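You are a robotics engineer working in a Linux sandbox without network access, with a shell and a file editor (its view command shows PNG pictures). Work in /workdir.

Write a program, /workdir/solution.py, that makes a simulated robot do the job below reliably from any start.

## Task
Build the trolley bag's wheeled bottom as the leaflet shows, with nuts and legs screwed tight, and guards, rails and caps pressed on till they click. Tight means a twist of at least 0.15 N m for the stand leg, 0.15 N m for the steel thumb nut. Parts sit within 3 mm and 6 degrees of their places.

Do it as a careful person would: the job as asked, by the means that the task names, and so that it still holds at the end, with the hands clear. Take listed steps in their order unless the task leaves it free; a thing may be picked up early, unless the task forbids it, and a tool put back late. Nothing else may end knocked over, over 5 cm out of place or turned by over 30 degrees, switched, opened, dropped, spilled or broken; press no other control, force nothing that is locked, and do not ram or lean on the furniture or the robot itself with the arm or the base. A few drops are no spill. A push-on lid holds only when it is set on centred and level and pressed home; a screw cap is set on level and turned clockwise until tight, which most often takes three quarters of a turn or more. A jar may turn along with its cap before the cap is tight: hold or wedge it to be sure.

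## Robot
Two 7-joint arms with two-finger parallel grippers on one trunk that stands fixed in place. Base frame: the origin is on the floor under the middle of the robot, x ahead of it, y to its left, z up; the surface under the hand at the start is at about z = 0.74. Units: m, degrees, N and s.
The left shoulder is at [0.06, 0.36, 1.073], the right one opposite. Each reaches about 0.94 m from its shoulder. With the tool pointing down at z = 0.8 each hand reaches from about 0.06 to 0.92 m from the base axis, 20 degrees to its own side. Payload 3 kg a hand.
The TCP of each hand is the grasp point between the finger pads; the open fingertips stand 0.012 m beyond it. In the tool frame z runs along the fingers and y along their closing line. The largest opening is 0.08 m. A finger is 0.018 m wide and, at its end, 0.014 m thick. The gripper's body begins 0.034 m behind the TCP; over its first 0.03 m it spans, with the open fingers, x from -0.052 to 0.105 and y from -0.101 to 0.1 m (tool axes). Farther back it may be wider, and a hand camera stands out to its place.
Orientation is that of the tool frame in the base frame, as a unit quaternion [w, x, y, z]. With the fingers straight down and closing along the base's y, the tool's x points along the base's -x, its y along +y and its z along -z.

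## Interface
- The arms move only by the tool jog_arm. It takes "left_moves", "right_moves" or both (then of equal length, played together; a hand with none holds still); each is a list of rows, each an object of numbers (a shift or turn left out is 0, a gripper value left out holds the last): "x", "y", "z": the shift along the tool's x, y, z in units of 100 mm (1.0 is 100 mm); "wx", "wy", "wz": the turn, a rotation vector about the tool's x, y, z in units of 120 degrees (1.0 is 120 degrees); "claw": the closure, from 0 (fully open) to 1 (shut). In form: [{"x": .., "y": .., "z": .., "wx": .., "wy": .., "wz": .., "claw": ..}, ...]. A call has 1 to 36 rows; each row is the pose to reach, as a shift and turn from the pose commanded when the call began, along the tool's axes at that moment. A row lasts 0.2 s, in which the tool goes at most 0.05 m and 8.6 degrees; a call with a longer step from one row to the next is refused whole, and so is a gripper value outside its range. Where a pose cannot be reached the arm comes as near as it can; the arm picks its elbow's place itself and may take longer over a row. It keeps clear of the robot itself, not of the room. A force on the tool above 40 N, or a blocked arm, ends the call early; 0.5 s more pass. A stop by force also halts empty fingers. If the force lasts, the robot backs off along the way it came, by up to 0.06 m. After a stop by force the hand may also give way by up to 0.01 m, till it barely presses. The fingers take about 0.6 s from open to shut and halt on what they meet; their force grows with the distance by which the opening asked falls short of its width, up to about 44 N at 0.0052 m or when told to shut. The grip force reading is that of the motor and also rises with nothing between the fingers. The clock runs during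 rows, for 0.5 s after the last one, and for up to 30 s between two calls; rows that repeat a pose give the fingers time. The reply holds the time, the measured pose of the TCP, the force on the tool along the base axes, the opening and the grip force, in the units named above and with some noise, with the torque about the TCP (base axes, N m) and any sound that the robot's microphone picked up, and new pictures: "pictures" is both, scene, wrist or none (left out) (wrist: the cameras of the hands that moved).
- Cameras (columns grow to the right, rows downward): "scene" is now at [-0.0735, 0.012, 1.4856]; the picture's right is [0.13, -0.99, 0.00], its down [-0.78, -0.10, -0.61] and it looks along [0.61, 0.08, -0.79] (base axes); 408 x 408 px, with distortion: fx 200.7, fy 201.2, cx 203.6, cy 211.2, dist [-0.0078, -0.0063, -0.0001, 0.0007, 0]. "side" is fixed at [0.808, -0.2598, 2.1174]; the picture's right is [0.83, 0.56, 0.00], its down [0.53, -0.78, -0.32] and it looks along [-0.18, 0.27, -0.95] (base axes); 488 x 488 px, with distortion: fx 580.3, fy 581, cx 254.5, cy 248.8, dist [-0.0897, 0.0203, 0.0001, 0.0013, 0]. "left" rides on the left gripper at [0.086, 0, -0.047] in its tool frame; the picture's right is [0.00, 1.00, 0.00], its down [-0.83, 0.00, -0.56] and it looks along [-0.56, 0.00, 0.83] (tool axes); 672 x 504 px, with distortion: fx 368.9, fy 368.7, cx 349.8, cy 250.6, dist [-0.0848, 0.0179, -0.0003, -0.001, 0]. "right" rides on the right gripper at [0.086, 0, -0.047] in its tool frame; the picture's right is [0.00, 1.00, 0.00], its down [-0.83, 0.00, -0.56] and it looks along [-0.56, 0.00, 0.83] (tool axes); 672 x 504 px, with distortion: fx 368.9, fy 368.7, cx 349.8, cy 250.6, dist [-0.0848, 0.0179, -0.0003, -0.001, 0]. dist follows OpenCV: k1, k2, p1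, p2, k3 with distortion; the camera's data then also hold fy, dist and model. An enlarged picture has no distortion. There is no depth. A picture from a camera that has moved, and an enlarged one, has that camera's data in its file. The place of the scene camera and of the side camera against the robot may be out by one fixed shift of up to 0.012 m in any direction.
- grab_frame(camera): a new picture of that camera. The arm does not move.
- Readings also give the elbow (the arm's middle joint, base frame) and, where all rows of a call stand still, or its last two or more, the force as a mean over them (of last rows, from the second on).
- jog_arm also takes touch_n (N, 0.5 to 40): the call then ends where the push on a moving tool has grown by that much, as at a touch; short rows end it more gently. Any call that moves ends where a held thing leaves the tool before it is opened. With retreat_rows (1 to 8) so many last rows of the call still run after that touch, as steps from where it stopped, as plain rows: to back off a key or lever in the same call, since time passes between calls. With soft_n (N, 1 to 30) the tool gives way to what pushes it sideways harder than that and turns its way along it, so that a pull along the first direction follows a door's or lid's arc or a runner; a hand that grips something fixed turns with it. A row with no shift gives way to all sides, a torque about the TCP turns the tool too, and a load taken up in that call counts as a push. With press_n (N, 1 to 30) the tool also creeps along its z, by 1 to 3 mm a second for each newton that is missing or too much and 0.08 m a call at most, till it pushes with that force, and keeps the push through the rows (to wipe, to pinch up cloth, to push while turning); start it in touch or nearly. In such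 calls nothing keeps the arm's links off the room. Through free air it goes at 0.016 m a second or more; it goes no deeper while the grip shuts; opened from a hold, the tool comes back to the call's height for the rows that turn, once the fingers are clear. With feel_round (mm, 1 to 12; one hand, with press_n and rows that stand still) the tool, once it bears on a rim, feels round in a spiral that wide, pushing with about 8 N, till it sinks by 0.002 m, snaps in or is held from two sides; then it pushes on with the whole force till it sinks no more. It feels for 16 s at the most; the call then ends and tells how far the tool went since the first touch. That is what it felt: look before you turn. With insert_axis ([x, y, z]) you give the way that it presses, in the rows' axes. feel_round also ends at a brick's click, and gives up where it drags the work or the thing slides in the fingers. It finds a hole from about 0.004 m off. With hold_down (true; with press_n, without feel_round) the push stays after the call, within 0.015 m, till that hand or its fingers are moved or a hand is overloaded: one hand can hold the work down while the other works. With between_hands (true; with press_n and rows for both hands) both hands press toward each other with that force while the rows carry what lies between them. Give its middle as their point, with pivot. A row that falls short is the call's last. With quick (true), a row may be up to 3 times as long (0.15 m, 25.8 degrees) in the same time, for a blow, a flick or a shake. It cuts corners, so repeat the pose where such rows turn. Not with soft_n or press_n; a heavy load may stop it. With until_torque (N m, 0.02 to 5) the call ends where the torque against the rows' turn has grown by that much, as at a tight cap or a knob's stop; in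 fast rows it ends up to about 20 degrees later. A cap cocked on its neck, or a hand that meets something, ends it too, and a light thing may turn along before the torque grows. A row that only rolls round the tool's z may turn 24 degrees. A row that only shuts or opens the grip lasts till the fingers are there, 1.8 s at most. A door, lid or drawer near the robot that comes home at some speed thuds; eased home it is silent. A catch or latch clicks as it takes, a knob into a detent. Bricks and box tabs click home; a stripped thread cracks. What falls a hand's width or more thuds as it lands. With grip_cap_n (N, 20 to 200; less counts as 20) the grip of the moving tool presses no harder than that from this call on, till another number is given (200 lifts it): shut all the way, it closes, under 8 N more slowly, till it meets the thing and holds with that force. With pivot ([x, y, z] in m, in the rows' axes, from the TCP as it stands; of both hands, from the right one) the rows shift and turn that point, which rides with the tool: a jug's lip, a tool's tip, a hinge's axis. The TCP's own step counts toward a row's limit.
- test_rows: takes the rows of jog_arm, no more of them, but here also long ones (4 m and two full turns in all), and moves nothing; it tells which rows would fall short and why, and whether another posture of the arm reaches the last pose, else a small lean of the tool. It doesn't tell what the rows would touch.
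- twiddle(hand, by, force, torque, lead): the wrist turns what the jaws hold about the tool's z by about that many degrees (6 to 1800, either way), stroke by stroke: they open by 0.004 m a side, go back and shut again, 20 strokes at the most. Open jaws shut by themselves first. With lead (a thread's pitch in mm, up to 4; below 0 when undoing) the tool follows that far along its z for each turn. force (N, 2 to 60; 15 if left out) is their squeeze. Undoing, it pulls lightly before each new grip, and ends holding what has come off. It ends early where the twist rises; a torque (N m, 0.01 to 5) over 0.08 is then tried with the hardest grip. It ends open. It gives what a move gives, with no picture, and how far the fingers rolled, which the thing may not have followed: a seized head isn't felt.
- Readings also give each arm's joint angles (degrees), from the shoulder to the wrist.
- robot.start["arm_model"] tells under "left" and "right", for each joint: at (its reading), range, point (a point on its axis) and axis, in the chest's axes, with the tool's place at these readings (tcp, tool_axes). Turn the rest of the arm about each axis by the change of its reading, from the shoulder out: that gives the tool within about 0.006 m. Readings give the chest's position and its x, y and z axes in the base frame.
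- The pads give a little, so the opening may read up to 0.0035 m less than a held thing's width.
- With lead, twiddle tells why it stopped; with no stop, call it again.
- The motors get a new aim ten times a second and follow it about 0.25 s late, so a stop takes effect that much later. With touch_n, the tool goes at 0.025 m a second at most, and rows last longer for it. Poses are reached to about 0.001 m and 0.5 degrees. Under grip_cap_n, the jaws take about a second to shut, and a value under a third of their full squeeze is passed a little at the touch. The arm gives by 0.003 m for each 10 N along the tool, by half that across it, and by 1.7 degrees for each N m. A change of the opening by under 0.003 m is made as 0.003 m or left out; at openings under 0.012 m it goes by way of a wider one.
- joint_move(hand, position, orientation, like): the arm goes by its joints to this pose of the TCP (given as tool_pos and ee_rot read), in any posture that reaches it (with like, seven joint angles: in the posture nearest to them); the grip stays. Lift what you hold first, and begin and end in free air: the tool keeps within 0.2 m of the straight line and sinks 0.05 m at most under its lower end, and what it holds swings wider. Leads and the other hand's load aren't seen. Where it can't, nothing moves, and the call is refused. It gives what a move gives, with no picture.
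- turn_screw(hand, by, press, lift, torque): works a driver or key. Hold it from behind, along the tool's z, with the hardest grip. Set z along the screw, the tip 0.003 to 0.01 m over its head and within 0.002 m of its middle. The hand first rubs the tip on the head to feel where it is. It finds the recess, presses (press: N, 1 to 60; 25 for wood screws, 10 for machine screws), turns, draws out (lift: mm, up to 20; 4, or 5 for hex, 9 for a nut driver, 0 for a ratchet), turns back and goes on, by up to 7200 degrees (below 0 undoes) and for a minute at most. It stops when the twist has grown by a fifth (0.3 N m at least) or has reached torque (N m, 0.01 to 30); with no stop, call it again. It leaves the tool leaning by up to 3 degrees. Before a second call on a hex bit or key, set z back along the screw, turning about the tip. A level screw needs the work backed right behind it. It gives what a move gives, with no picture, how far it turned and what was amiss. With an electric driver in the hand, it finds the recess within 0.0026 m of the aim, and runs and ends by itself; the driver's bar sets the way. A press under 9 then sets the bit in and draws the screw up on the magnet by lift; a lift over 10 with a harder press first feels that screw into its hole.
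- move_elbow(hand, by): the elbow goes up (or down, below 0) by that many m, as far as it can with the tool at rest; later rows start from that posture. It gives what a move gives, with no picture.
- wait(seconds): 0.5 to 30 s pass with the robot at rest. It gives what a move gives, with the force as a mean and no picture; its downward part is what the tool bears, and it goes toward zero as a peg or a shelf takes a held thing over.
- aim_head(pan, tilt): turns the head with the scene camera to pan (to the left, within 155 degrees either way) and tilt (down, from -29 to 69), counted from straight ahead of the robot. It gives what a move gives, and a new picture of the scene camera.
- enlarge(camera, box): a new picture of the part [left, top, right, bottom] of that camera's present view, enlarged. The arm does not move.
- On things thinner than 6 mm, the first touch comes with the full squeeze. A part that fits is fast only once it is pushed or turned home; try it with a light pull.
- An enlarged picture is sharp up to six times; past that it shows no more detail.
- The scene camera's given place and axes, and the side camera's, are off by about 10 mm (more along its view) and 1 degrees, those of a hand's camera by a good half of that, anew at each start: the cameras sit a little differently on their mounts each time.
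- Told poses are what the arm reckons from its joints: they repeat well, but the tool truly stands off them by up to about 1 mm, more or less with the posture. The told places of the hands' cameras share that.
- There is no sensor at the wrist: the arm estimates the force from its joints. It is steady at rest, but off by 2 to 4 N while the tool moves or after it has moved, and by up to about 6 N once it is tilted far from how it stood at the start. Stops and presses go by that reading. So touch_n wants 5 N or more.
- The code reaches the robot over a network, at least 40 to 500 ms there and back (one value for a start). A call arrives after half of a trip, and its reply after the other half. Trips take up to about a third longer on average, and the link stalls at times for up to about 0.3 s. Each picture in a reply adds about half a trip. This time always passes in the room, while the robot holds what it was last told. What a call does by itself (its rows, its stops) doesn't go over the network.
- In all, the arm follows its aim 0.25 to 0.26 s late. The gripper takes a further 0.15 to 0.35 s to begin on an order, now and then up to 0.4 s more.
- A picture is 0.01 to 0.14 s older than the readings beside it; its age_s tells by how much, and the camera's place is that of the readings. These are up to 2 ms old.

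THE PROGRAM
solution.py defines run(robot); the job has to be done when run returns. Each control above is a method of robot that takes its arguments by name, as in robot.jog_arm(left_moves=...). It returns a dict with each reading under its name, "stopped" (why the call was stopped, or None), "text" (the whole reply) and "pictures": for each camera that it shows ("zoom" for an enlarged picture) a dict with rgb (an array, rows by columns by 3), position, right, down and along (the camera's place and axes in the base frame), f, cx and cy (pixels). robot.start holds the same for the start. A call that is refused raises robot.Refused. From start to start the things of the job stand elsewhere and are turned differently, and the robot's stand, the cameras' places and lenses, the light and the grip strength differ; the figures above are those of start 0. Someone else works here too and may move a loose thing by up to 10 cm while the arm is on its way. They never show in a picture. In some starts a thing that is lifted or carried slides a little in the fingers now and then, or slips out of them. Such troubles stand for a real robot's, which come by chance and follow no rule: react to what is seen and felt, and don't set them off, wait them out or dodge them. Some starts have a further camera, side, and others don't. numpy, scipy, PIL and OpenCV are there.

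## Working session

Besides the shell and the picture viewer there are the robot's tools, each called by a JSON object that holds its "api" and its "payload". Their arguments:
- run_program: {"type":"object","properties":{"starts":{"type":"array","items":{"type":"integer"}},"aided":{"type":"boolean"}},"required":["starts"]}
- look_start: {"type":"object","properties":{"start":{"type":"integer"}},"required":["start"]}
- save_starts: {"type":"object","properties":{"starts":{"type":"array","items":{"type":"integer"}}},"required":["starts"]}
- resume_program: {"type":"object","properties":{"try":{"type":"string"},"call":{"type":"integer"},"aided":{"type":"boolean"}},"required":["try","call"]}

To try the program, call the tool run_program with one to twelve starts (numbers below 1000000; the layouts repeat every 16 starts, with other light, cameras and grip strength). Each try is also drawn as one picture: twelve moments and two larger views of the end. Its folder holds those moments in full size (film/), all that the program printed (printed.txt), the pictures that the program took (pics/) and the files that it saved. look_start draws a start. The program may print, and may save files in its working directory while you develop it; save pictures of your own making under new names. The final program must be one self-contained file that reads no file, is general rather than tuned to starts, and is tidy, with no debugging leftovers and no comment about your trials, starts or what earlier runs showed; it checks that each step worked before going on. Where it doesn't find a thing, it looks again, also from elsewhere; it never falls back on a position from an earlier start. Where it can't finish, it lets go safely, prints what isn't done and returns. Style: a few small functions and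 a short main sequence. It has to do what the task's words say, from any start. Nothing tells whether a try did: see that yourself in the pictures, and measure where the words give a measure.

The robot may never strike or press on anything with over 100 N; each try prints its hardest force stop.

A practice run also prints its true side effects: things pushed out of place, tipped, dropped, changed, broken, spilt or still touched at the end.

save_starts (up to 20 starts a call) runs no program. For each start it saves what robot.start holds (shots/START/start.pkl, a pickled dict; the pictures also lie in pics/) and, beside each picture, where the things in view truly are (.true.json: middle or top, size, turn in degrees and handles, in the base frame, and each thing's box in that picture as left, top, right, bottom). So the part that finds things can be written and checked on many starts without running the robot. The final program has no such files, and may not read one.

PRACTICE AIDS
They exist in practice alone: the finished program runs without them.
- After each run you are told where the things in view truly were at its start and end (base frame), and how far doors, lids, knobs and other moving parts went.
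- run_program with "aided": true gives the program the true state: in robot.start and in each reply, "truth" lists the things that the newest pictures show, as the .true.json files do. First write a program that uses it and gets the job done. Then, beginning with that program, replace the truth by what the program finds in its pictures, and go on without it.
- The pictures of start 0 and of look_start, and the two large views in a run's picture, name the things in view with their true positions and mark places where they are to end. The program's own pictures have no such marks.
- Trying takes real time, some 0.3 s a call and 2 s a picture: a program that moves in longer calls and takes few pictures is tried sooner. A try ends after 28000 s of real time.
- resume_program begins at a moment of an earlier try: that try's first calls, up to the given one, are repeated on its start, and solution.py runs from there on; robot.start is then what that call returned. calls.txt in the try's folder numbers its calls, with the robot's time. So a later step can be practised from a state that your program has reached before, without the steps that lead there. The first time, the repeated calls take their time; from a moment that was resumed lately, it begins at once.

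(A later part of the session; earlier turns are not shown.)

```bash
cd /workdir; cat src/a_geometry.py src/b_parts.py; cat e21.py
```

```text
"""Builds the wheeled bottom of a trolley bag with two arms.

Every part is a small model of convex solids. The hand cameras find a part by its colour and
outline and measure it by its edges; a planner picks the arm and grasp, and sets the part down
on the way where it has to be turned over or passed on. Lengths are in m unless marked as mm.
"""
from contextlib import suppress
from copy import copy
from dataclasses import dataclass, replace
from functools import cached_property, lru_cache
from itertools import product

import cv2
import numpy as np
from numpy.linalg import inv, norm
from scipy.optimize import least_squares
from scipy.spatial import ConvexHull
from scipy.spatial.transform import Rotation

MM = 0.001
TABLE = 0.74


# ---------------------------------------------------------------- geometry

def shift(x=0.0, y=0.0, z=0.0):
    T = np.eye(4)
    T[:3, 3] = x, y, z
    return T


def twist(v):
    """The pose given by a shift v[:3] and a rotation vector v[3:]."""
    T = shift(*v[:3])
    T[:3, :3] = cv2.Rodrigues(np.array(v[3:], float))[0]
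    return T


def untwist(T):
    return np.r_[T[:3, 3], Rotation.from_matrix(T[:3, :3]).as_rotvec()]


def turn(axis, degrees):
    return twist(np.eye(6)[3 + "xyz".index(axis)] * np.radians(degrees))


def about(point, T):
    """The motion T, made about a point instead of the origin."""
    return shift(*point) @ T @ shift(*-np.asarray(point))


def apply(T, points):
    return np.asarray(points) @ T[:3, :3].T + T[:3, 3]


def angle(a, b):
    return np.degrees(np.arctan2(norm(np.cross(a, b), axis=-1), np.dot(a, b)))


def heading(T):
    """How far a pose is turned about the upright axis."""
    return np.degrees(np.arctan2(T[1, 0] - T[0, 1], T[0, 0] + T[1, 1]))


def unit(v):
    return v / norm(v, axis=-1, keepdims=True)


def ring(r, z, x=0, y=0, n=32):
    a = np.arange(n) * 2 * np.pi / n
    return np.c_[x + r * np.cos(a), y + r * np.sin(a), np.full(n, z)]


def lathe(*profile, x=0, y=0, n=32):
    return np.vstack([ring(r, z, x, y, n) for r, z in profile])


def slab(length, width, r, z0, z1, x=0):
    """A plate with rounded corners."""
    a = np.radians(np.add.outer(np.arange(4) * 90, np.linspace(0, 90, 6))).ravel()
    u = x + np.repeat([1, -1, -1, 1], 6) * (length / 2 - r) + r * np.cos(a)
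    v = np.repeat([1, 1, -1, -1], 6) * (width / 2 - r) + r * np.sin(a)
    return np.vstack([np.c_[u, v, np.full(24, z)] for z in (z0, z1)])


def prism(profile, y0, y1):
    return np.array([(x, y, z) for x, z in profile for y in (y0, y1)], float)


def box(x0, x1, y0, y1, z0, z1):
    return prism(product((x0, x1), (z0, z1)), y0, y1)


def cage(x0, x1, y0, y1, z0, z1, step):
    """Points on the face z1 of a box and on the edges that lead away from it."""
    axes = [np.linspace(a, b, int(np.ceil((b - a) / step)) + 1) for a, b in ((x0, x1), (y0, y1), (z0, z1))]
    x, y, z = np.array(list(product(*axes))).T
    return np.c_[x, y, z][(z == z1) | (np.isin(x, (x0, x1)) & np.isin(y, (y0, y1)))]


def pin(x, y, r, z0, z1):
    return lathe((r, z0), (r, z1 - 2), (r - 1, z1), x=x, y=y, n=16)


def paired(*solids):
    """The solids together with their copies half a turn about z."""
    return [s * (k, k, 1) for s in solids for k in (1, -1)]


class Shape:
    """Convex solids and circles (x, y, z, radius, facing), all in mm, with points along their edges.

    Shiny solids take up room, but their outline is not relied on.
    """

    def __init__(self, solids, circles=(), shiny=(), step=2.5):
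        hulls = [ConvexHull(np.asarray(s, float) * MM) for s in [*solids, *shiny]]
        self.solids = [h.points[h.vertices] for h in hulls]
        self.planes = [np.unique(h.equations.round(7), axis=0) for h in hulls]
        self.corners = np.vstack(self.solids)
        self.middle = (self.corners.min(0) + self.corners.max(0)) / 2
        rows = np.array([row for h in hulls[:len(solids)] for row in self.edge_points(h, step * MM)])
        rows = rows[~self.seams(rows[:, :3], rows[:, 6:9], rows[:, 9:])]
        rims = [np.r_[(p * r + (x, y, z)) * MM, np.cross((0, 0, 1), p) * r * MM * np.pi / 8, 0, 0, up, 0, 0, up]
                for x, y, z, r, up in circles for p in ring(1, 0, n=16)]
        self.points, self.spans, self.left, self.right = np.split(np.vstack([rows, *rims]), 4, axis=1)
        self.sharp = (np.sum(self.left * self.right, 1) < 0.8) | (np.arange(len(self.points)) >= len(rows))

    @staticmethod
    def edge_points(hull, step):
        """Rows of a point, the piece of edge it stands for, and the normals of the two faces there."""
        for face, neighbours in enumerate(hull.neighbors):
            for k, other in enumerate(neighbours):
                left, right = hull.equations[[face, other], :3]
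                if face < other and left @ right < 0.9999:
                    a, b = hull.points[np.delete(hull.simplices[face], k)]
                    n = max(1, round(norm(b - a) / step))
                    yield from (np.r_[a + (b - a) * (i + 0.5) / n, (b - a) / n, left, right] for i in range(n))

    def holds(self, points):
        return np.any([(points @ p[:, :3].T + p[:, 3]).max(1) < 0 for p in self.planes], axis=0)

    def seams(self, points, left, right):
        """Which edge points lie where two solids join without a crease."""
        across = 0.3 * MM * (left - right)
        return (self.holds(points + across) | self.holds(points - across)) & ~self.holds(
            points + 0.3 * MM * (left + right))

    def hides(self, points, eye, grow=-0.1 * MM):
        hidden = np.zeros(len(points), bool)
        for p in self.planes:
            near, far = points @ p[:, :3].T + p[:, 3] - grow, p[:, :3] @ eye + p[:, 3] - grow
            t = near / (near - far + 1e-12)
            hidden |= np.where(near > far, t, 0).max(1).clip(0) < np.where(near < far, t, 1).min(1).clip(None, 1)
        return hidden

    def visible(self, eye):
        """The indices of the outline and crease points that show from the eye."""
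        sight = eye - self.points
        left, right = np.sum(sight * self.left, 1) > 0, np.sum(sight * self.right, 1) > 0
        i = np.flatnonzero((left != right) | (left & self.sharp))
        return i[~self.hides(self.points[i], eye)]


def joined(things):
    """One shape made of several (shape, pose); every other edge point of theirs is enough."""
    whole = copy(things[0][0])
    whole.solids = [apply(T, solid) for shape, T in things for solid in shape.solids]
    whole.planes = [planes @ inv(T) for shape, T in things for planes in shape.planes]
    rows = [np.c_[apply(T, s.points), 2 * s.spans @ T[:3, :3].T, s.left @ T[:3, :3].T, s.right @ T[:3, :3].T]
            for s, T in things]
    whole.points, whole.spans, whole.left, whole.right = np.split(np.vstack(rows)[::2], 4, axis=1)
    whole.sharp = np.concatenate([shape.sharp for shape, _ in things])[::2]
    return whole


# ---------------------------------------------------------------- the kit (mm)

SIGNS = list(product((1, -1), repeat=2))
LEG_STUDS = [(-76, 108), (-76, -108)]
CRADLE_STUDS = [(x, y) for y in (108, -108) for x in (87, -13)]
HANDLE_PINS = [(-58, 54), (-58, -54)]
RAIL_PINS = [(x, y) for x in (80, 44) for y in (45, -45)]
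BASE_HEIGHT, BOARD_HEIGHT = 27.7 * MM, 8 * MM

STUDS = [(x, y, 17.9) for x, y in LEG_STUDS] + [(x, y, 13.9) for x, y in CRADLE_STUDS]
BASE = Shape([np.vstack([slab(214.5 - 2 * d, 289.5 - 2 * d, 17.8 - d, -24.5, -z, x=1.8)
                         for d, z in ((0, 3.9), (0.52, 1.95), (1.95, 0.52), (3.9, 0))])]
             + [pin(x, y, 3.9, 0, 13) for x, y in HANDLE_PINS] + [pin(x, y, 2.9, 0, 11.5) for x, y in RAIL_PINS],
             [(x, y, z, 3, 1) for x, y, z in STUDS], [pin(x, y, 4, 0, z - 0.1) for x, y, z in STUDS], step=4)

HORN = [(4.6, 29.1), (19.8, 29.1), (17.5, 40.4), (7.1, 40.4), (4.6, 36.4)]
CRADLE = Shape([slab(128, 52, 10, 0, 5)] + paired(
    prism([(-26, 4), (26, 4), (19.8, 29.1), (-19.8, 29.1)], 12.5, 22.5), prism(HORN, 12.5, 22.5),
    prism(HORN, -22.5, -12.5), pin(-12.5, 18, 2.7, 40.4, 48.5)), [(x, 0, 5, 4.7, 1) for x in (50, -50)])
NUT = Shape([lathe((11.8, 0), (12.4, 1), (12.4, 11.1), (11.8, 12.1))], [(0, 0, 12.1, 4.15, 1), (0, 0, 0, 4.15, -1)])
PLATE = Shape([slab(134, 58, 8, 0, 4)], [(45 * a, 18 * b, 4, 3.7, 1) for a, b in SIGNS])
RAIL = Shape([slab(123.3, 14.65, 5.5, 0, 12.3)], [(x, 0, 0, 3, -1) for x in (45, -45)])
HANDLE = Shape([box(-28, 28, -9.7, 9.7, 19.6, 27.2)] + paired(
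    slab(26, 24, 5, 0, 4.3, x=54), prism([(28, 27.2), (25, 19.6), (42.4, 4.3), (35.4, 0.5)], -9.7, 9.7)),
    [(x, 0, 4.3, 4.7, 1) for x in (54, -54)])
CAP = Shape([lathe((9.4, 0), (9.4, 9.9), (7.1, 12.5))], [(0, 0, 0, 4, -1)])
COLLAR = Shape([lathe((18, 0), (18, 7.3), (16.5, 8.8))], [(0, 0, 8.8, 4.6, 1), (0, 0, 0, 4.6, -1)])
LEG = Shape([lathe((13.6, 0), (13.6, 44.5)), lathe((12.4, 44.5), (12.4, 49), (12, 50.5), (10.9, 51.6), (9.4, 52))],
            [(0, 0, 0, 4.3, -1)])
WHEEL = Shape([lathe(*[(r, k * z) for k in (1, -1) for r, z in ((27, 4.7), (25.9, 6.8), (23.2, 10.4))]),
               lathe((3.3, -22), (3.3, 22), n=16)], [(0, 0, 10.4 * k, 18, k) for k in (1, -1)])
GUARD = Shape(paired(slab(72, 52, 8, 0, 8.5).clip((-36, 12.5, 0)), box(28.3, 36, -12.5, 12.5, 0, 8.5)),
              [(-12.5 * k, 18 * k, z, 3, up) for k in (1, -1) for z, up in ((8.5, 1), (0, -1))])


@dataclass(eq=False)
class Kind:
    """A kind of part and how it is handled."""
    name: str
    shape: Shape
    colour: str
    rests: tuple  # the rolls about its x axis in which it can lie; it is mounted in the first
    holds: tuple  # ways to grip it: (height of the contact, closing direction, width, fingertips' overlap past it)
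    lead: float  # how far above its seat it meets what guides it
    play: float = 2.5  # how far above its seat it may come to bear, once guided
    round: bool = False
    finish: str = ""
    lean: int = 40  # how far the hand may lean on it, about the fingers' closing line
    drop: float = 0  # how far above its place it may be let go
    aside: float = 0  # how far off its middle it may be gripped


KINDS = {k.name: k for k in (
    Kind("cradle", CRADLE, "grey", (0, 90, 180), ((25, 0, 45, 9),), 14),
    Kind("nut", NUT, "grey", (0, 90), ((6, 0, 24.6, 3),), 9, 11, True, "screw", 90),
    Kind("kick plate", PLATE, "grey", (0,), ((2, 0, 58, 5),), 11.5, 8.5, drop=6, aside=28),
    Kind("rail", RAIL, "grey", (0, 90, 180), ((6.5, 0, 14.7, 5),), 7.5, 3, False, "click", aside=36),
    Kind("handle", HANDLE, "teal", (0, 90), ((23.5, 0, 19.4, 9),), 13),
    Kind("cap", CAP, "red", (0, 90, 180), ((6, 0, 18.8, 4.5),), 8.7, 3, True, "click", 180),
    Kind("collar", COLLAR, "red", (0, 90, 180), ((4.4, 0, 35.4, 3.4),), 18, 2.5, True, "", 180),
    Kind("leg", LEG, "grey", (0, 90, 180), ((36, 0, 26.6, 9),), 9, 7.3, True, "screw", 180),
    Kind("wheel", WHEEL, "orange", (90, 30), ((21, 0, 20.8, 6), (0, 90, 54, 6)), 17, 4.5, True, drop=2),
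    Kind("guard", GUARD, "red", (0, 90, 180), ((4.3, 0, 52, 3.3), (4.3, 90, 72, 3.3)), 18, 3, False, "click", 180))}
SHELL = Kind("base", BASE, "grey", (0,), (), 0)


@dataclass(eq=False)
class Part:
    kind: Kind
    pose: np.ndarray
    trust: float = 1.0
    fast: bool = False  # whether it has clicked home or been screwed tight

    @property
    def shape(self):
        return self.kind.shape

    @property
    def middle(self):
        return apply(self.pose, self.shape.middle)


def tilt(kind, T):
    """How far a part is from standing as it does when mounted."""
    return angle((T @ turn("x", -kind.rests[0]))[:3, 2], (0, 0, 1))


def leaflet():
    """The parts in the order of the leaflet, each with its pose in the base's axes."""
    def at(name, spots, z, yaw=0):
        kind = KINDS[name]
        return [Part(kind, shift(x * MM, y * MM, z * MM) @ turn("z", yaw) @ turn("x", kind.rests[0])) for x, y in spots]

    cradles = [(37, 108), (37, -108)]
    return (at("cradle", cradles, 0) + at("nut", CRADLE_STUDS, 5) + at("kick plate", [(62, 0)], 0, 90)
            + at("rail", [(80, 0), (44, 0)], 4, 90) + at("handle", [(-58, 0)], 0, 90) + at("cap", HANDLE_PINS, 4.3)
            + at("collar", LEG_STUDS, 0) + at("leg", LEG_STUDS, 9.2) + at("wheel", cradles, 34.6)
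            + at("guard", cradles, 41.6))


# ---------------------------------------------------------------- the hand (mm, tool axes)

def fingers(opening, spare=0):
    """The shape of the two fingers at an opening given in m."""
    y, w = opening / MM / 2, 9.5 + spare
    tip = box(-w, w, y - spare, y + 14 + spare, -9, 12 + spare)
    shank = np.vstack([box(-w, w, y + 8, y + 14 + spare, -9, 8), box(-w - 2, w + 2, y + 10, y + 27 + spare, -36, -29)])
    return Shape(paired(tip, shank), step=99)


@lru_cache(maxsize=None)
def hand_points(width):
    """Points on the hand's underside and edges, with its fingers opened to pass a thing of this width in mm."""
    y = min(width / 2 + 3.5, 40)
    finger = [cage(-9, 9, y, y + 14, -9, 12, 2.5), cage(-10, 10, y + 8, y + 19, -19, -9, 5),
              cage(-11, 11, y + 10, y + 26, -34, -19, 6)]
    body = [cage(-23, 23, -103, 103, -110, -33.5, 8), cage(-54, -22, -19, 19, -84, -41, 9),
            cage(78, 108, -24, 24, -85, -49, 9), cage(-48, 48, -48, 48, -160, -110, 25),
            cage(-60, 60, -60, 60, -280, -160, 40)]
    return (np.vstack(paired(*finger) + body) * MM).astype(np.float32)


PADS = Shape([box(-9.35, 8.15, 40.3 * k, 49.85 * k, -4.7, 10.65) for k in (1, -1)], step=1)
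DOWN = turn("y", 180)
CAMERA = shift(0.086, 0, -0.047) @ turn("y", -34.22) @ turn("z", 90)


# fault injection: drops
_hover=hover; _done=set(); _rng=[None]; _off=[0]
def hover(bench,kind,move,held):
    arm=move.arm
    if _rng[0] is None: _rng[0]=np.random.default_rng(int(abs(bench.base[0,3])*1e7)%100000)
    rng=_rng[0]; key=len(bench.mounted)
    if key not in _done and (move.final or rng.random()<0.4):
        _done.add(key)
        if rng.random()<(0.55 if kind.colour=='grey' else 0.4):
            arm.go(above(arm.pose,0.02))
            T=shift(z=(kind.lead+22)*MM)@bench.base@move.goal@inv(held); load=apply(held,kind.shape.points)
            h=min(1.05,floor(bench,[arm.pose,*arm.path(arm.route(T),0.02)],load)+0.015)
            arm.other.park()
            path=arm.path([*(shift(z=max(0,h-S[2,3]))@S for S in (arm.pose,*arm.route(T))),T])
            k=int(rng.random()**0.7*len(path))
            if k>15: arm.jog(arm.rows(path[:k-8])); path=path[k-8:]; k=8
            rows=arm.rows(path[:k+2]); rows[max(0,k-1)]['claw']=max(0,1-(move.grasp.width+8)/80)
            arm.jog(rows); log('INJECT',kind.name,((arm.pose[:3,3]-bench.base[:3,3])*1e3).round()); arm.grip(0)
            arm.call(arm.robot.wait,seconds=2)
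            raise Trouble('injected drop')
    return _hover(bench,kind,move,held)
_keep=keep
def keep(arm,view):
    _keep(arm,view)
    with open('truth.pkl','ab') as f: _pk.dump((SHOTS[0],arm.reading.get('truth')),f)
```

```bash
cd /workdir; cat src/c_vision.py
```

```text
# ---------------------------------------------------------------- seeing

# Colours as (log red/green, log blue/green), counted from the colour of the mat.
COLOURS = {"mat": (0, 0), "board": (0.52, -0.07), "grey": (0.35, 0.17), "red": (1.2, 0.23), "orange": (0.95, -0.42),
           "teal": (-0.25, 0.2), "yellow": (0.5, -0.8)}
WIDE = (14, 12, 9, 6, 4, 3, 2, 2)
LEVEL = TABLE + 12 * MM
LEAFLET_SLOPE = 1.75
CELL = 1.5 * MM
ORIGIN = np.array([0.1, -0.78])
GRID = np.stack(np.meshgrid(np.arange(720), np.arange(1040), indexing="ij"), -1) * CELL + ORIGIN


def cells(points):
    """The grid cells under the points, as an index for any map of the table."""
    ij = np.rint((np.asarray(points)[..., :2] - ORIGIN) / CELL).astype(int).clip(0, np.array(GRID.shape[:2]) - 1)
    return ij[..., 0], ij[..., 1]


def disc(radius):
    return cv2.getStructuringElement(cv2.MORPH_ELLIPSE, (2 * round(radius / CELL) + 1,) * 2)


def grown(mask, by):
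    """A mask with its border moved out, or in for a length below 0."""
    return (cv2.dilate if by > 0 else cv2.erode)(mask.astype(np.uint8), disc(abs(by))) > 0


def blur(image, sigma):
    return cv2.GaussianBlur(image.astype(np.float32), (0, 0), sigma)


def camera_pose(picture):
    T = shift(*picture["position"])
    T[:3, :3] = Rotation.from_matrix(np.c_[picture["right"], picture["down"], picture["along"]]).as_matrix()
    return T


class View:
    """A picture with its camera's pose, and the things (shape, pose) known to stand in front of others."""

    def __init__(self, picture, screens=()):
        self.pose = self.told = camera_pose(picture)
        self.focal = np.array([picture["f"], picture["fy"]])
        self.centre, self.distortion = np.array([picture["cx"], picture["cy"]]), picture["dist"]
        self.screens = list(screens)
        self.rgb = picture["rgb"]
        self.image = blur(np.sqrt(self.rgb + 10.0), 0.8)
        self.grain = 2 * np.median(norm(self.image[:, 2:] - self.image[:, :-2], axis=2)) + 0.1

    @property
    def eye(self):
        return self.pose[:3, 3]

    def behind(self, things):
        """The same view with more things in front."""
        view = copy(self)
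        view.screens = self.screens + things
        return view

    def unscreened(self):
        view = copy(self)
        view.screens = []
        return view

    def pixels(self, points):
        """Where points given in the camera's axes appear."""
        x, y = (points[:, :2] / points[:, 2:].clip(MM)).clip(-1.3, 1.3).T
        k1, k2, p1, p2, _ = self.distortion
        r = x * x + y * y
        g = 1 + k1 * r + k2 * r * r
        bent = np.c_[x * g + 2 * p1 * x * y + p2 * (r + 2 * x * x), y * g + 2 * p2 * x * y + p1 * (r + 2 * y * y)]
        return bent * self.focal + self.centre

    def project(self, points):
        return self.pixels(apply(inv(self.pose), points))

    def inside(self, uv):
        return ((uv > 2) & (uv < np.array(self.rgb.shape[1::-1]) - 3)).all(-1)

    def outline(self, shape, T):
        """The edge points of a thing that show: in its own axes, as pixels, their normals and lengths."""
        i = shape.visible(apply(inv(T), self.eye))
        for other, S in self.screens:
            i = i[~other.hides(apply(inv(S) @ T, shape.points[i]), apply(inv(S), self.eye), 1.2 * MM)]
        uv = self.project(apply(T, shape.points[i]))
        along = 10 * (self.project(apply(T, shape.points[i] + shape.spans[i] / 10)) - uv)
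        length = norm(along, axis=1) + 1e-9
        keep = self.inside(uv)
        return shape.points[i][keep], uv[keep], (along[:, ::-1] * (-1, 1) / length[:, None])[keep], length[keep]

    def edges(self, uv, normal, reach):
        """How far along each normal the nearest strong edge lies, and its clearness from 0 to 1."""
        if not len(uv):
            return np.zeros(0), np.zeros(0)
        k = np.arange(-reach - 1, reach + 1.01, 0.5)
        at = (uv[:, None] + k[:, None] * normal[:, None]).astype(np.float32)
        line = cv2.remap(self.image, at, None, cv2.INTER_CUBIC, borderMode=cv2.BORDER_REPLICATE)
        g = norm(line[:, 2:] - line[:, :-2], axis=2)
        peak = (g[:, 1:-1] >= g[:, 2:]) & (g[:, 1:-1] > g[:, :-2])
        j = np.argmax(peak * np.sqrt(g[:, 1:-1]) * np.exp(-(k[2:-2] / reach) ** 2), 1) + 1
        a, b, c = (g[np.arange(len(uv)), j + d] for d in (-1, 0, 1))
        offset = k[j + 1] + (0.25 * (a - c) / np.minimum(a - 2 * b + c, -1e-6)).clip(-0.5, 0.5)
        return offset, peak.any(1) * b * b / (b * b + self.grain ** 2)

    def agreement(self, shape, T, ends=False):
        """The share of a thing's outline that the picture bears out, and that outline's length in pixels.

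        With ends, only the edges count that run across most others, as a long thing's ends do.
        """
        _, uv, normal, length = self.outline(shape, T)
        if ends:
            length = length * (normal @ np.linalg.eigh(normal.T * length @ normal)[1][:, 0]) ** 4
        offset, clear = self.edges(uv, normal, 2)
        return length @ (clear * np.exp(-offset ** 2 / 1.5)) / (length.sum() + (1 if ends else 10)), length.sum()

    @cached_property
    def edge_maps(self):
        """How clear an edge each pixel shows, in each of eight directions."""
        gx, gy = (cv2.Sobel(self.image, -1, *d, scale=1 / 8) for d in ((1, 0), (0, 1)))
        slopes = [np.sum((gx * x + gy * y) ** 2, 2) for x, y, _ in ring(1, 0, n=16)[:8]]
        return np.array([blur(g / (g + 4 * self.grain ** 2), 1) for g in slopes])

    def slide(self, shape, T, reach, across=(0, 0, 1)):
        """The pose shifted in a plane, by up to reach pixels, to where its outline fits best."""
        _, uv, normal, length = self.outline(shape, T)
        maps, votes = np.pad(self.edge_maps, ((0,), (reach,), (reach,))), np.zeros((2 * reach + 1,) * 2)
        for (u, v), n, w in zip(np.rint(uv).astype(int), normal, length):
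            votes += w * maps[round(np.arctan2(n[1], n[0]) * 8 / np.pi) % 8][v:v + len(votes), u:u + len(votes)]
        step = (np.array(np.unravel_index(votes.argmax(), votes.shape))[::-1] - reach) * votes.any()
        sight = apply(T, shape.middle) - self.eye
        moved = sight + self.pose[:3, :2] @ (step / self.focal) * (sight @ self.pose[:3, 2])
        return shift(*moved * (sight @ across) / (moved @ across) - sight) @ T

    def colour_map(self, white, z):
        """The colour's index (-1 where unseen) and the brightness of each cell of the plane at height z."""
        logs = np.log(blur(self.rgb, 0.9) + 6)
        chroma = logs[..., [0, 2]] - logs[..., 1:2] - white
        index = np.argmin([norm(chroma - c, axis=2) for c in COLOURS.values()], 0).astype(np.float32)
        for shape, T in self.screens:
            for solid in shape.solids:
                polygon = cv2.convexHull(self.project(apply(T, solid)).astype(np.int32))
                cv2.fillConvexPoly(index, polygon, -1)
                cv2.polylines(index, [polygon], True, -1, 7)
        at = self.project(np.c_[GRID.reshape(-1, 2), np.full(GRID.size // 2, z)]).reshape(GRID.shape).astype(np.float32)
        return (cv2.remap(index, at, None, cv2.INTER_NEAREST, borderValue=-1),
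                cv2.remap(logs.mean(2), at, None, cv2.INTER_LINEAR))


def mat_colour(view):
    """The chroma of the green mat in this camera, which serves as its white balance."""
    logs = np.log(blur(view.rgb, 1.5) + 6).reshape(-1, 3)
    chroma = logs[:, [0, 2]] - logs[:, 1:2]
    centre = np.array([-0.38, -0.12])
    for radius in (0.25, 0.15, 0.1):
        near = norm(chroma - centre, axis=1) < radius
        centre = np.median(chroma[near], 0) if near.any() else centre
    return centre


def adjust(sights, spread, reaches):
    """Fits numbers x, each within about its spread, till shapes lie on the pictures' edges.

    sights(x) lists triples of a view, a shape and that shape's pose in the camera's axes.
    """
    spread = np.asarray(spread, float)
    x = np.zeros(len(spread))
    for reach in reaches:
        found = []
        for view, shape, T in sights(x):
            points, uv, normal, length = view.outline(shape, view.pose @ T)
            offset, clear = view.edges(uv, normal, reach)
            found.append((points, uv + offset[:, None] * normal, normal, clear * np.minimum(length, 5) / 5))

        def misses(x):
            return np.concatenate([np.sum((view.pixels(apply(T, points)) - edge) * normal, 1)
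                                   for (view, _, T), (points, edge, normal, _) in zip(sights(x), found)])

        miss = misses(x)
        slope = np.stack([(misses(x + 1e-3 * d) - miss) * 1e3 for d in np.diag(spread)], 1)
        step = np.zeros(len(x))
        for scale in (reach, reach / 2, reach / 4):
            weight = np.concatenate([f[3] for f in found]) / (1 + ((miss + slope @ step) / scale) ** 2) / scale ** 2
            step = -np.linalg.solve(slope.T * weight @ slope + np.eye(len(x)), slope.T * weight @ miss + x / spread)
        x = x + step * spread
    return x


def fit(shape, T, views, spread, reaches=(5, 4, 3, 2, 2), axes=None):
    """The pose near T that matches the views best; spread: mm along, then degrees about, the axes."""
    axes = shift(*apply(T, shape.middle)) if axes is None else axes

    def moved(x):
        return axes @ twist(x) @ inv(axes) @ T

    spread = np.r_[np.array(spread[:3]) * MM, np.radians(spread[3:])] + 1e-6
    return moved(adjust(lambda x: [(v, shape, inv(v.pose) @ moved(x)) for v in views], spread, reaches))


def support(view, shape, T):
    """A view's agreement with a pose, allowing for the millimetre by which the camera's told place may be off."""
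    T = fit(shape, T, [view], (1, 1, 1, 0, 0, 0), (3, 2))
    ends, length = view.agreement(shape, T, ends=True)
    return min(view.agreement(shape, T)[0], ends + 0.1 if length > 20 else 1)


def best_fit(shape, starts, view, spread, reaches=WIDE, axes=None):
    """The best of the fits from several starts, and its agreement; the first start is favoured."""
    poses = [fit(shape, T, [view], spread, reaches, axes) for T in starts]
    shares = np.array([view.agreement(shape, T)[0] for T in poses])
    k = np.argmax(shares + 0.06 * (np.arange(len(poses)) == 0))
    return poses[k], shares[k]


def levelled(T):
    """The nearest pose whose z axis is upright."""
    return shift(*T[:3, 3]) @ turn("z", heading(T))


def hand_eye(views, base):
    """The error of a hand camera's mount, and the base's pose, from views of the base and the open fingers."""
    marks = np.array([(*p, 0) for p in LEG_STUDS + CRADLE_STUDS]) * MM
    x, seen, base = np.zeros(12), [], levelled(base)
    spread = np.array([0.006] * 3 + [0.01] * 3 + [0.02] * 3 + [1e-5, 1e-5, 0.05])

    def misses(x):
        rows = [(apply(v.told @ twist(x[:6]) @ T, marks) - apply(base @ twist(x[6:]), marks)) / norm(T[:3, 3]) / 0.002
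                for v, T in seen]
        return np.r_[np.ravel(rows), x / spread]

    for view in views:
        view.pose = view.told @ twist(x[:6])
        T = fit(BASE, view.slide(BASE, base @ twist(x[6:]), 30), [view], (10, 10, 10, 0.7, 0.7, 2), WIDE)
        seen.append((view, inv(view.pose) @ T))
        x = least_squares(misses, x, x_scale=spread, loss="soft_l1").x

    def sights(d):
        error = twist(x[:6] + d[:6])
        return ([(v, BASE, inv(v.told @ error) @ base @ twist(x[6:] + d[6:])) for v in views]
                + [(v.unscreened(), PADS, inv(CAMERA @ error)) for v in views])

    x = x + adjust(sights, spread, (6, 4, 3, 2, 2))
    return twist(x[:6]), base @ twist(x[6:])


def merit(part, views):
    """How much outline, in pixels, speaks for a part's pose; long parts are seldom found rolled over."""
    likely = 1 if part.kind.round or tilt(part.kind, part.pose) < 40 else 0.8
    return sum((likely * share - 0.3) * length for share, length in (v.agreement(part.shape, part.pose) for v in views))


def resting(shape, roll, yaw, x, y, z):
    """The pose of a shape, rolled about its length and turned, that rests on height z with its middle at x, y."""
    T = turn("z", yaw) @ turn("x", roll)
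    return shift(*(x, y) - apply(T, shape.middle)[:2], z - apply(T, shape.corners)[:, 2].min()) @ T


def shadow(shape, T, eye, z, border):
    """A shape's silhouette on the plane at height z, as a small mask and the grid cell of its corner."""
    solids = [apply(T, s) - eye for s in shape.solids]
    spots = [(eye[:2] + s[:, :2] * (z - eye[2]) / s[:, 2:] - ORIGIN) / CELL for s in solids]
    corner = np.vstack(spots).min(0).astype(int) - border
    mask = np.zeros(np.vstack(spots).max(0).astype(int) - corner + border + 2, np.uint8)
    for s in spots:
        cv2.fillConvexPoly(mask, cv2.convexHull(np.rint((s - corner)[:, ::-1] * 8).astype(np.int32)), 1, 8, 3)
    return mask, corner


def guesses(kind, blob, eye, z, ground):
    """Resting poses of a kind, as (score, pose), whose silhouette covers some of a blob and little else.

    The blob is a map with 1 inside, 0 outside and 0.5 where that cannot be told.
    """
    cell = np.argwhere(blob == 1)
    spot = cell.mean(0) * CELL + ORIGIN
    border = max(3, round(0.1 * np.ptp(kind.shape.corners[:, 1]) / CELL))
    found = []
    for roll in kind.rests:
        tries = []
        for yaw in [0] if kind.round and roll % 180 == 0 else range(0, 180, 10):
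            T = resting(kind.shape, roll, yaw, *spot, ground[cells(spot)])
            mask, corner = shadow(kind.shape, T, eye, z, border + 1)
            if mask.sum() > 2.5 * len(cell):
                continue
            rim = cv2.dilate(mask, disc(border * CELL)) - mask
            low = (cell.min(0) - np.array(mask.shape) // 2).clip(0)
            high = np.maximum(cell.max(0) + np.array(mask.shape) // 2, low + mask.shape)
            window = np.pad(blob, ((0, 300), (0, 300)))[low[0]:high[0], low[1]:high[1]].astype(np.float32)
            score = cv2.matchTemplate(window, np.float32(mask / mask.sum() - rim / rim.sum()), cv2.TM_CCORR)
            step = (low + np.unravel_index(score.argmax(), score.shape) - corner) * CELL
            at = spot + step * (eye[2] - apply(T, kind.shape.middle)[2]) / (eye[2] - z)
            tries += [(score.max(), resting(kind.shape, roll, yaw + flip, *at, ground[cells(at)]))
                      for flip in ((0, 180) if roll % 180 else (0,))]
        found += sorted(tries, key=lambda t: -t[0])[:4 if roll % 180 else 2]
    return found


def blobs(mask, least):
    n, labels, stats, _ = cv2.connectedComponentsWithStats(
        cv2.morphologyEx(mask.astype(np.uint8), cv2.MORPH_OPEN, np.ones((2, 2)), anchor=(0, 0)))
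    return [labels == k for k in range(1, n) if stats[k, 4] * CELL ** 2 > least]


def standing_out(light, surface):
    """The cells of a plain surface that are much brighter or darker than it is round about."""
    if not surface.any():
        return surface
    level = np.uint8(40 * np.where(surface, light, np.median(light[surface])))
    return surface & (cv2.absdiff(level, cv2.medianBlur(level, 61)) > 8)


def hull(mask):
    points = cv2.findNonZero(mask.astype(np.uint8))
    return mask if points is None else cv2.fillConvexPoly(mask.astype(np.uint8), cv2.convexHull(points), 1) > 0


def stamp(shape, T, eye, z):
    """A shape's silhouette on the plane at height z, as a map of the whole table."""
    mask, corner = shadow(shape, T, eye, z, 0)
    move = np.float32([[1, 0, corner[1]], [0, 1, corner[0]]])
    return cv2.warpAffine(mask, move, GRID.shape[1::-1], flags=cv2.INTER_NEAREST)


def find_base(view, white):
    """The pose of the base in a view from high up, or None."""
    z = TABLE + BASE_HEIGHT
    mask = grown(grown(view.colour_map(white, z)[0] > list(COLOURS).index("board"), -15 * MM), 15 * MM)
    floor = np.full(mask.shape, z + BASE.corners[:, 2].min())
    poses = [T @ turn("z", flip) for blob in blobs(mask, 0.03) for score, T in guesses(SHELL, blob, view.eye, z, floor)
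             if score > 0.6 for flip in (0, 180)]
    poses = [fit(BASE, T, [view], (20, 20, 10, 0.5, 0.5, 8), WIDE) for T in poses]
    best = max(poses, key=lambda T: merit(Part(SHELL, T), [view]), default=None)
    return best if poses and view.agreement(BASE, best)[0] > 0.35 else None


def tidied(kind, T):
    """The same pose, with a round part turned about its axis so that its x axis lies level."""
    if kind.round and abs(T[2, 2]) < 0.9999:
        return T @ turn("z", np.degrees(np.arctan2(-T[2, 0], T[2, 1])))
    return T


def identify(blob, kinds, view, ground, least):
    """The part that explains a blob best, or None; least is the lowest score of a silhouette worth fitting."""
    tries = [(score, kind, T) for kind in kinds for score, T in guesses(kind, blob, view.eye, LEVEL, ground)]
    least = max([least] + [t[0] - 0.2 for t in tries])
    ranked = []
    for score, kind, T in (t for t in tries if t[0] > least):
        leans = [twist((0, 0, 0, *p)) for p in ring(0.4, 0, n=5)] if kind.round and T[2, 2] > 0.9 else []
        for lean in [np.eye(4)] + leans:
            S = fit(kind.shape, about(apply(T, kind.shape.middle), lean) @ T, [view], (4, 4, 2, 8, 8, 8))
            part = Part(kind, S, view.agreement(kind.shape, S)[0])
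            ranked.append((merit(part, [view]) * score, part))
    return max(ranked, key=lambda r: r[0])[1] if ranked else None


def detect(view, mask, unseen, unsure, kinds, ground, least):
    """The parts of these kinds that show whole in a view, given a mask of their colour on the table."""
    parts, todo = [], blobs(mask, 130 * MM ** 2)
    while todo:
        blob = todo.pop()
        part = identify(np.where(blob, 1, 0.5 * (unseen | unsure)), kinds, view, ground, least)
        if part and part.trust > 0.35:
            spot = grown(stamp(part.shape, part.pose, view.eye, LEVEL), 2 * CELL)
            parts += [part] if unseen[spot].mean() < 0.08 else []
            todo += blobs(blob & ~spot, 200 * MM ** 2) if spot[blob].mean() > 0.1 else []
    return parts


def raise_relief(heights, shape, T):
    """Enters the upper side of a shape into a map of heights."""
    for solid, planes in zip(shape.solids, shape.planes):
        i, j = cells(apply(T, solid))
        window = np.s_[i.min():i.max() + 1, j.min():j.max() + 1]
        p = planes @ inv(T)
        z = -(GRID[window] @ p[:, :2].T + p[:, 3] - 0.3 * MM) / np.where(abs(p[:, 2]) < 1e-6, 1e-6, p[:, 2])
        top, bottom = z[..., p[:, 2] > -1e-6].min(2), z[..., p[:, 2] <= -1e-6].max(2)
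        heights[window] = np.maximum(heights[window], np.where(top > bottom, top - 0.3 * MM, 0))


class Bench:
    """What is known of the table: the base, the boards, the loose parts and those that are mounted."""

    def __init__(self, base):
        self.put_base(base)
        self.loose, self.mounted = [], []
        self.mat, self.board = np.zeros((2, *GRID.shape[:2]), bool)

    def built(self):
        """The base and the mounted parts as (shape, pose); the latter keep their own poses in the base's axes."""
        return [(BASE, self.base)] + [(p.shape, self.base @ p.pose) for p in self.mounted]

    def things(self, without=None):
        return self.built() + [(p.shape, p.pose) for p in self.loose if p is not without]

    def lying(self, kind):
        return [p for p in self.loose if p.kind is kind]

    def missing(self, kind):
        return sum(p.kind is kind for p in leaflet()) - sum(p.kind is kind for p in self.mounted)

    def put_base(self, base):
        self.base = shift(z=TABLE + BASE_HEIGHT - base[2, 3]) @ levelled(base)

    def follow_base(self, view):
        """Measures the loose base again, with all that is on it; False where the view does not bear it out."""
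        shape, spread = joined([(s, inv(self.base) @ T) for s, T in self.built()]), (2, 2, 0.5, 0.1, 0.1, 1)
        base, share = best_fit(shape, [self.base], view, spread)
        hidden = view.agreement(shape, base)[1] < 100
        if share < (0.53 if self.mounted else 0.65) and not hidden:
            turned = [about(view.tool[:3, 3], turn("z", a)) @ self.base for a in (0, -2, 2, -4, 4, -7, -10)]
            base, share = best_fit(shape, [base] + [view.slide(shape, T, 40) for T in turned], view, spread, WIDE[3:])
        log("base", (untwist(inv(self.base) @ base) * (1e3, 1e3, 1e3, 57, 57, 57)).round(1), np.round(view.agreement(shape, base), 2))  #DEV
        record("base", SHELL, self.base, [view.behind(self.built()[1:])])  #DEV
        if share > 0.4:
            self.put_base(base)
        return share > 0.4 or hidden

    def gap(self, seat, view):
        """How many mm above its seat a view shows a part to stand; None where it does not stand there."""
        lifts = [shift(z=z * MM) for z in np.linspace(0, seat.kind.lead, 4)]
        self.follow_base(view.behind([(seat.shape, lift @ self.base @ seat.pose) for lift in lifts[::3]]))
        place, view = self.base @ seat.pose, view.behind(self.built())
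        pose, share = best_fit(seat.shape, [lift @ place for lift in lifts], view, (0.3, 0.3, 2, 0.5, 0.5, 0.5), WIDE[2:])
        off = (pose - place)[:3, 3] / MM
        record("check", seat.kind, pose, [view])  #DEV
        log("gap", seat.kind.name, off.round(1), (untwist(inv(place) @ pose)[3:] * 57).round(1), np.round(view.agreement(seat.shape, pose), 2))  #DEV
        upright = norm(untwist(inv(place) @ pose)[3:]) < np.radians(5)
        return off[2] if share > 0.45 and norm(off[:2]) < 2.5 and upright and off[2] > -2.5 else None

    def notice_stray(self, seat, views):
        """Looks for a part that has missed its seat and lies near it, where colours may not tell it apart."""
        views, place = [view.behind(self.built()) for view in views], self.base @ seat.pose
        poses = [fit(seat.shape, view.slide(seat.shape, shift(z=z * MM) @ place, 90), views, (5, 5, 3, 10, 10, 10), WIDE)
                 for view in views for z in np.linspace(0, seat.kind.lead, 3)]
        shares = [min(support(view, seat.shape, T) for view in views) for T in poses]
        pose, share = poses[np.argmax(shares)], max(shares)
        log("stray", seat.kind.name, ((pose - place)[:3, 3] * 1e3).round(1), round(share, 2))  #DEV
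        if share > 0.45 and all(norm(p.pose[:3, 3] - pose[:3, 3]) > 0.01 for p in self.loose):
            self.loose.append(Part(seat.kind, pose, share))

    def footprint(self, shape, T):
        return stamp(shape, T, T[:3, 3] + (0, 0, 99), TABLE)

    def boards(self):
        return [hull(blob) for blob in blobs(grown(grown(self.board & self.on_mat(), -3 * MM), 3 * MM), 0.02)]

    def on_mat(self):
        return hull(grown(self.mat, -4 * MM))

    def clutter(self):
        """Where something other than the kit, such as the leaflet, stands on the mat."""
        free = np.any([self.mat, *self.boards(), grown(self.footprint(BASE, self.base), 15 * MM)], 0)
        other = grown(grown(~free & self.on_mat(), 6 * MM), -6 * MM)
        large = grown(grown(other, -45 * MM), 62 * MM) & grown(grown(other, -10 * MM), 14 * MM)
        return np.any([np.zeros_like(large), *map(hull, blobs(large, 0))], 0)

    def ground(self):
        """The height of what a loose part would lie on, cell by cell."""
        return np.where(self.footprint(BASE, self.base), self.base[2, 3], TABLE + BOARD_HEIGHT * np.any(self.boards(), 0))

    def heights(self, without=None):
        """The height of everything on the table, cell by cell."""
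        clutter = self.clutter()
        depth = cv2.dilate(np.cumsum(clutter, 0, np.float32), np.ones((1, 41))) * CELL
        heights = self.ground() + clutter * (LEAFLET_SLOPE * (depth - 8 * MM)).clip(0.02, 0.3)
        for shape, T in self.things(without):
            raise_relief(heights, shape, T)
        return heights

    def colours(self, view, white):
        """The view's colour map; the mat and the boards that it shows are remembered."""
        index, light = view.colour_map(white, LEVEL)
        seen = {name: index == k for k, name in enumerate(COLOURS)}
        self.mat |= blur(seen["mat"], 2) > 0.6
        self.board |= (blur(seen["board"], 2) > 0.6) & ~self.covered(view)
        return seen, index < 0, light

    def covered(self, view, but=None):
        """Where the mounted parts show in a view's map, but for those of one colour."""
        spots = [stamp(p.shape, self.base @ p.pose, view.eye, LEVEL) for p in self.mounted if p.kind.colour != but]
        return grown(sum(spots, np.zeros(self.mat.shape, np.uint8)) > 0, 3 * MM)

    def near(self, part):
        """The things that may hide some of a loose part."""
        return [(s, T) for s, T in self.things(without=part) if s is BASE or norm(T[:3, 3] - part.middle) < 0.13]

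    def candidates(self, view, white, margin):
        """The cells that a view does not show, and by colour those where a loose part may be and those in doubt."""
        seen, unseen, light = self.colours(view, white)
        unseen |= norm(GRID - view.eye[:2], axis=2) > 1.15 * (view.eye[2] - LEVEL)
        base, clutter = stamp(BASE, self.base, view.eye, LEVEL) > 0, self.clutter()
        covered, rim = self.covered(view), grown(base, 3 * MM) & ~grown(base, -12 * MM)
        for blob in blobs(~(seen["mat"] | seen["board"] | unseen | covered | grown(base, 10 * MM)), 0.003):
            clutter |= blob & (clutter[blob].mean() > 0.3)
        beyond = cv2.distanceTransform(np.uint8(~self.on_mat()), cv2.DIST_L2, 3) * CELL
        free = (beyond < margin) & ~grown(clutter, 4 * MM) & ~unseen
        coloured = self.covered(view, but="grey")
        masks = {name: (mask & free & ~coloured, covered) for name, mask in seen.items()}
        grey = seen["grey"] & free & ~rim & ~covered
        grey = grey & ~base & (beyond == 0) | standing_out(light, grey & base) | standing_out(light, grey & (beyond > 0))
        masks["grey"] = grey, covered | rim
        return unseen, masks

    def notice(self, view, white, lost=None):
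        """Brings the list of loose parts up to date with a view; a lost kind is also looked for beside the mat."""
        unseen, masks = self.candidates(view, white, 0.25 if lost else 0.03)
        rivals, kept, taken = [], [], np.zeros(unseen.shape, bool)
        for part in self.loose:
            spot = stamp(part.shape, part.pose, view.eye, LEVEL) > 0
            if unseen[spot].mean() > 0.08:
                kept.append(part)
                taken |= spot
            else:
                clear = view.behind(self.near(part))
                pose = fit(part.shape, part.pose, [clear], (3, 3, 1, 3, 3, 3))
                rivals.append(Part(part.kind, pose, clear.agreement(part.shape, pose)[0]))
        wanted = [k for k in KINDS.values() if self.missing(k)]
        for colour, (mask, unsure) in masks.items():
            alike = [k for k in wanted if k.colour == colour and lost in (None, k)]
            if alike:
                rivals += detect(view.behind(self.built()[1:]), mask & ~taken, unseen, unsure, alike, self.ground(),
                                 0.33 if lost else 0.45)
        for part in sorted(rivals, key=lambda p: -merit(p, [view])):
            spot = stamp(part.shape, part.pose, view.eye, LEVEL) > 0
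            if part.trust > 0.35 and taken[spot].mean() < 0.4:
                kept.append(part)
                taken |= spot
        ranked = [sorted((p for p in kept if p.kind is k), key=lambda p: -p.trust) for k in wanted]
        self.loose = [p for parts in ranked for n, p in enumerate(parts) if n < self.missing(p.kind) or p.trust > 0.55]
```

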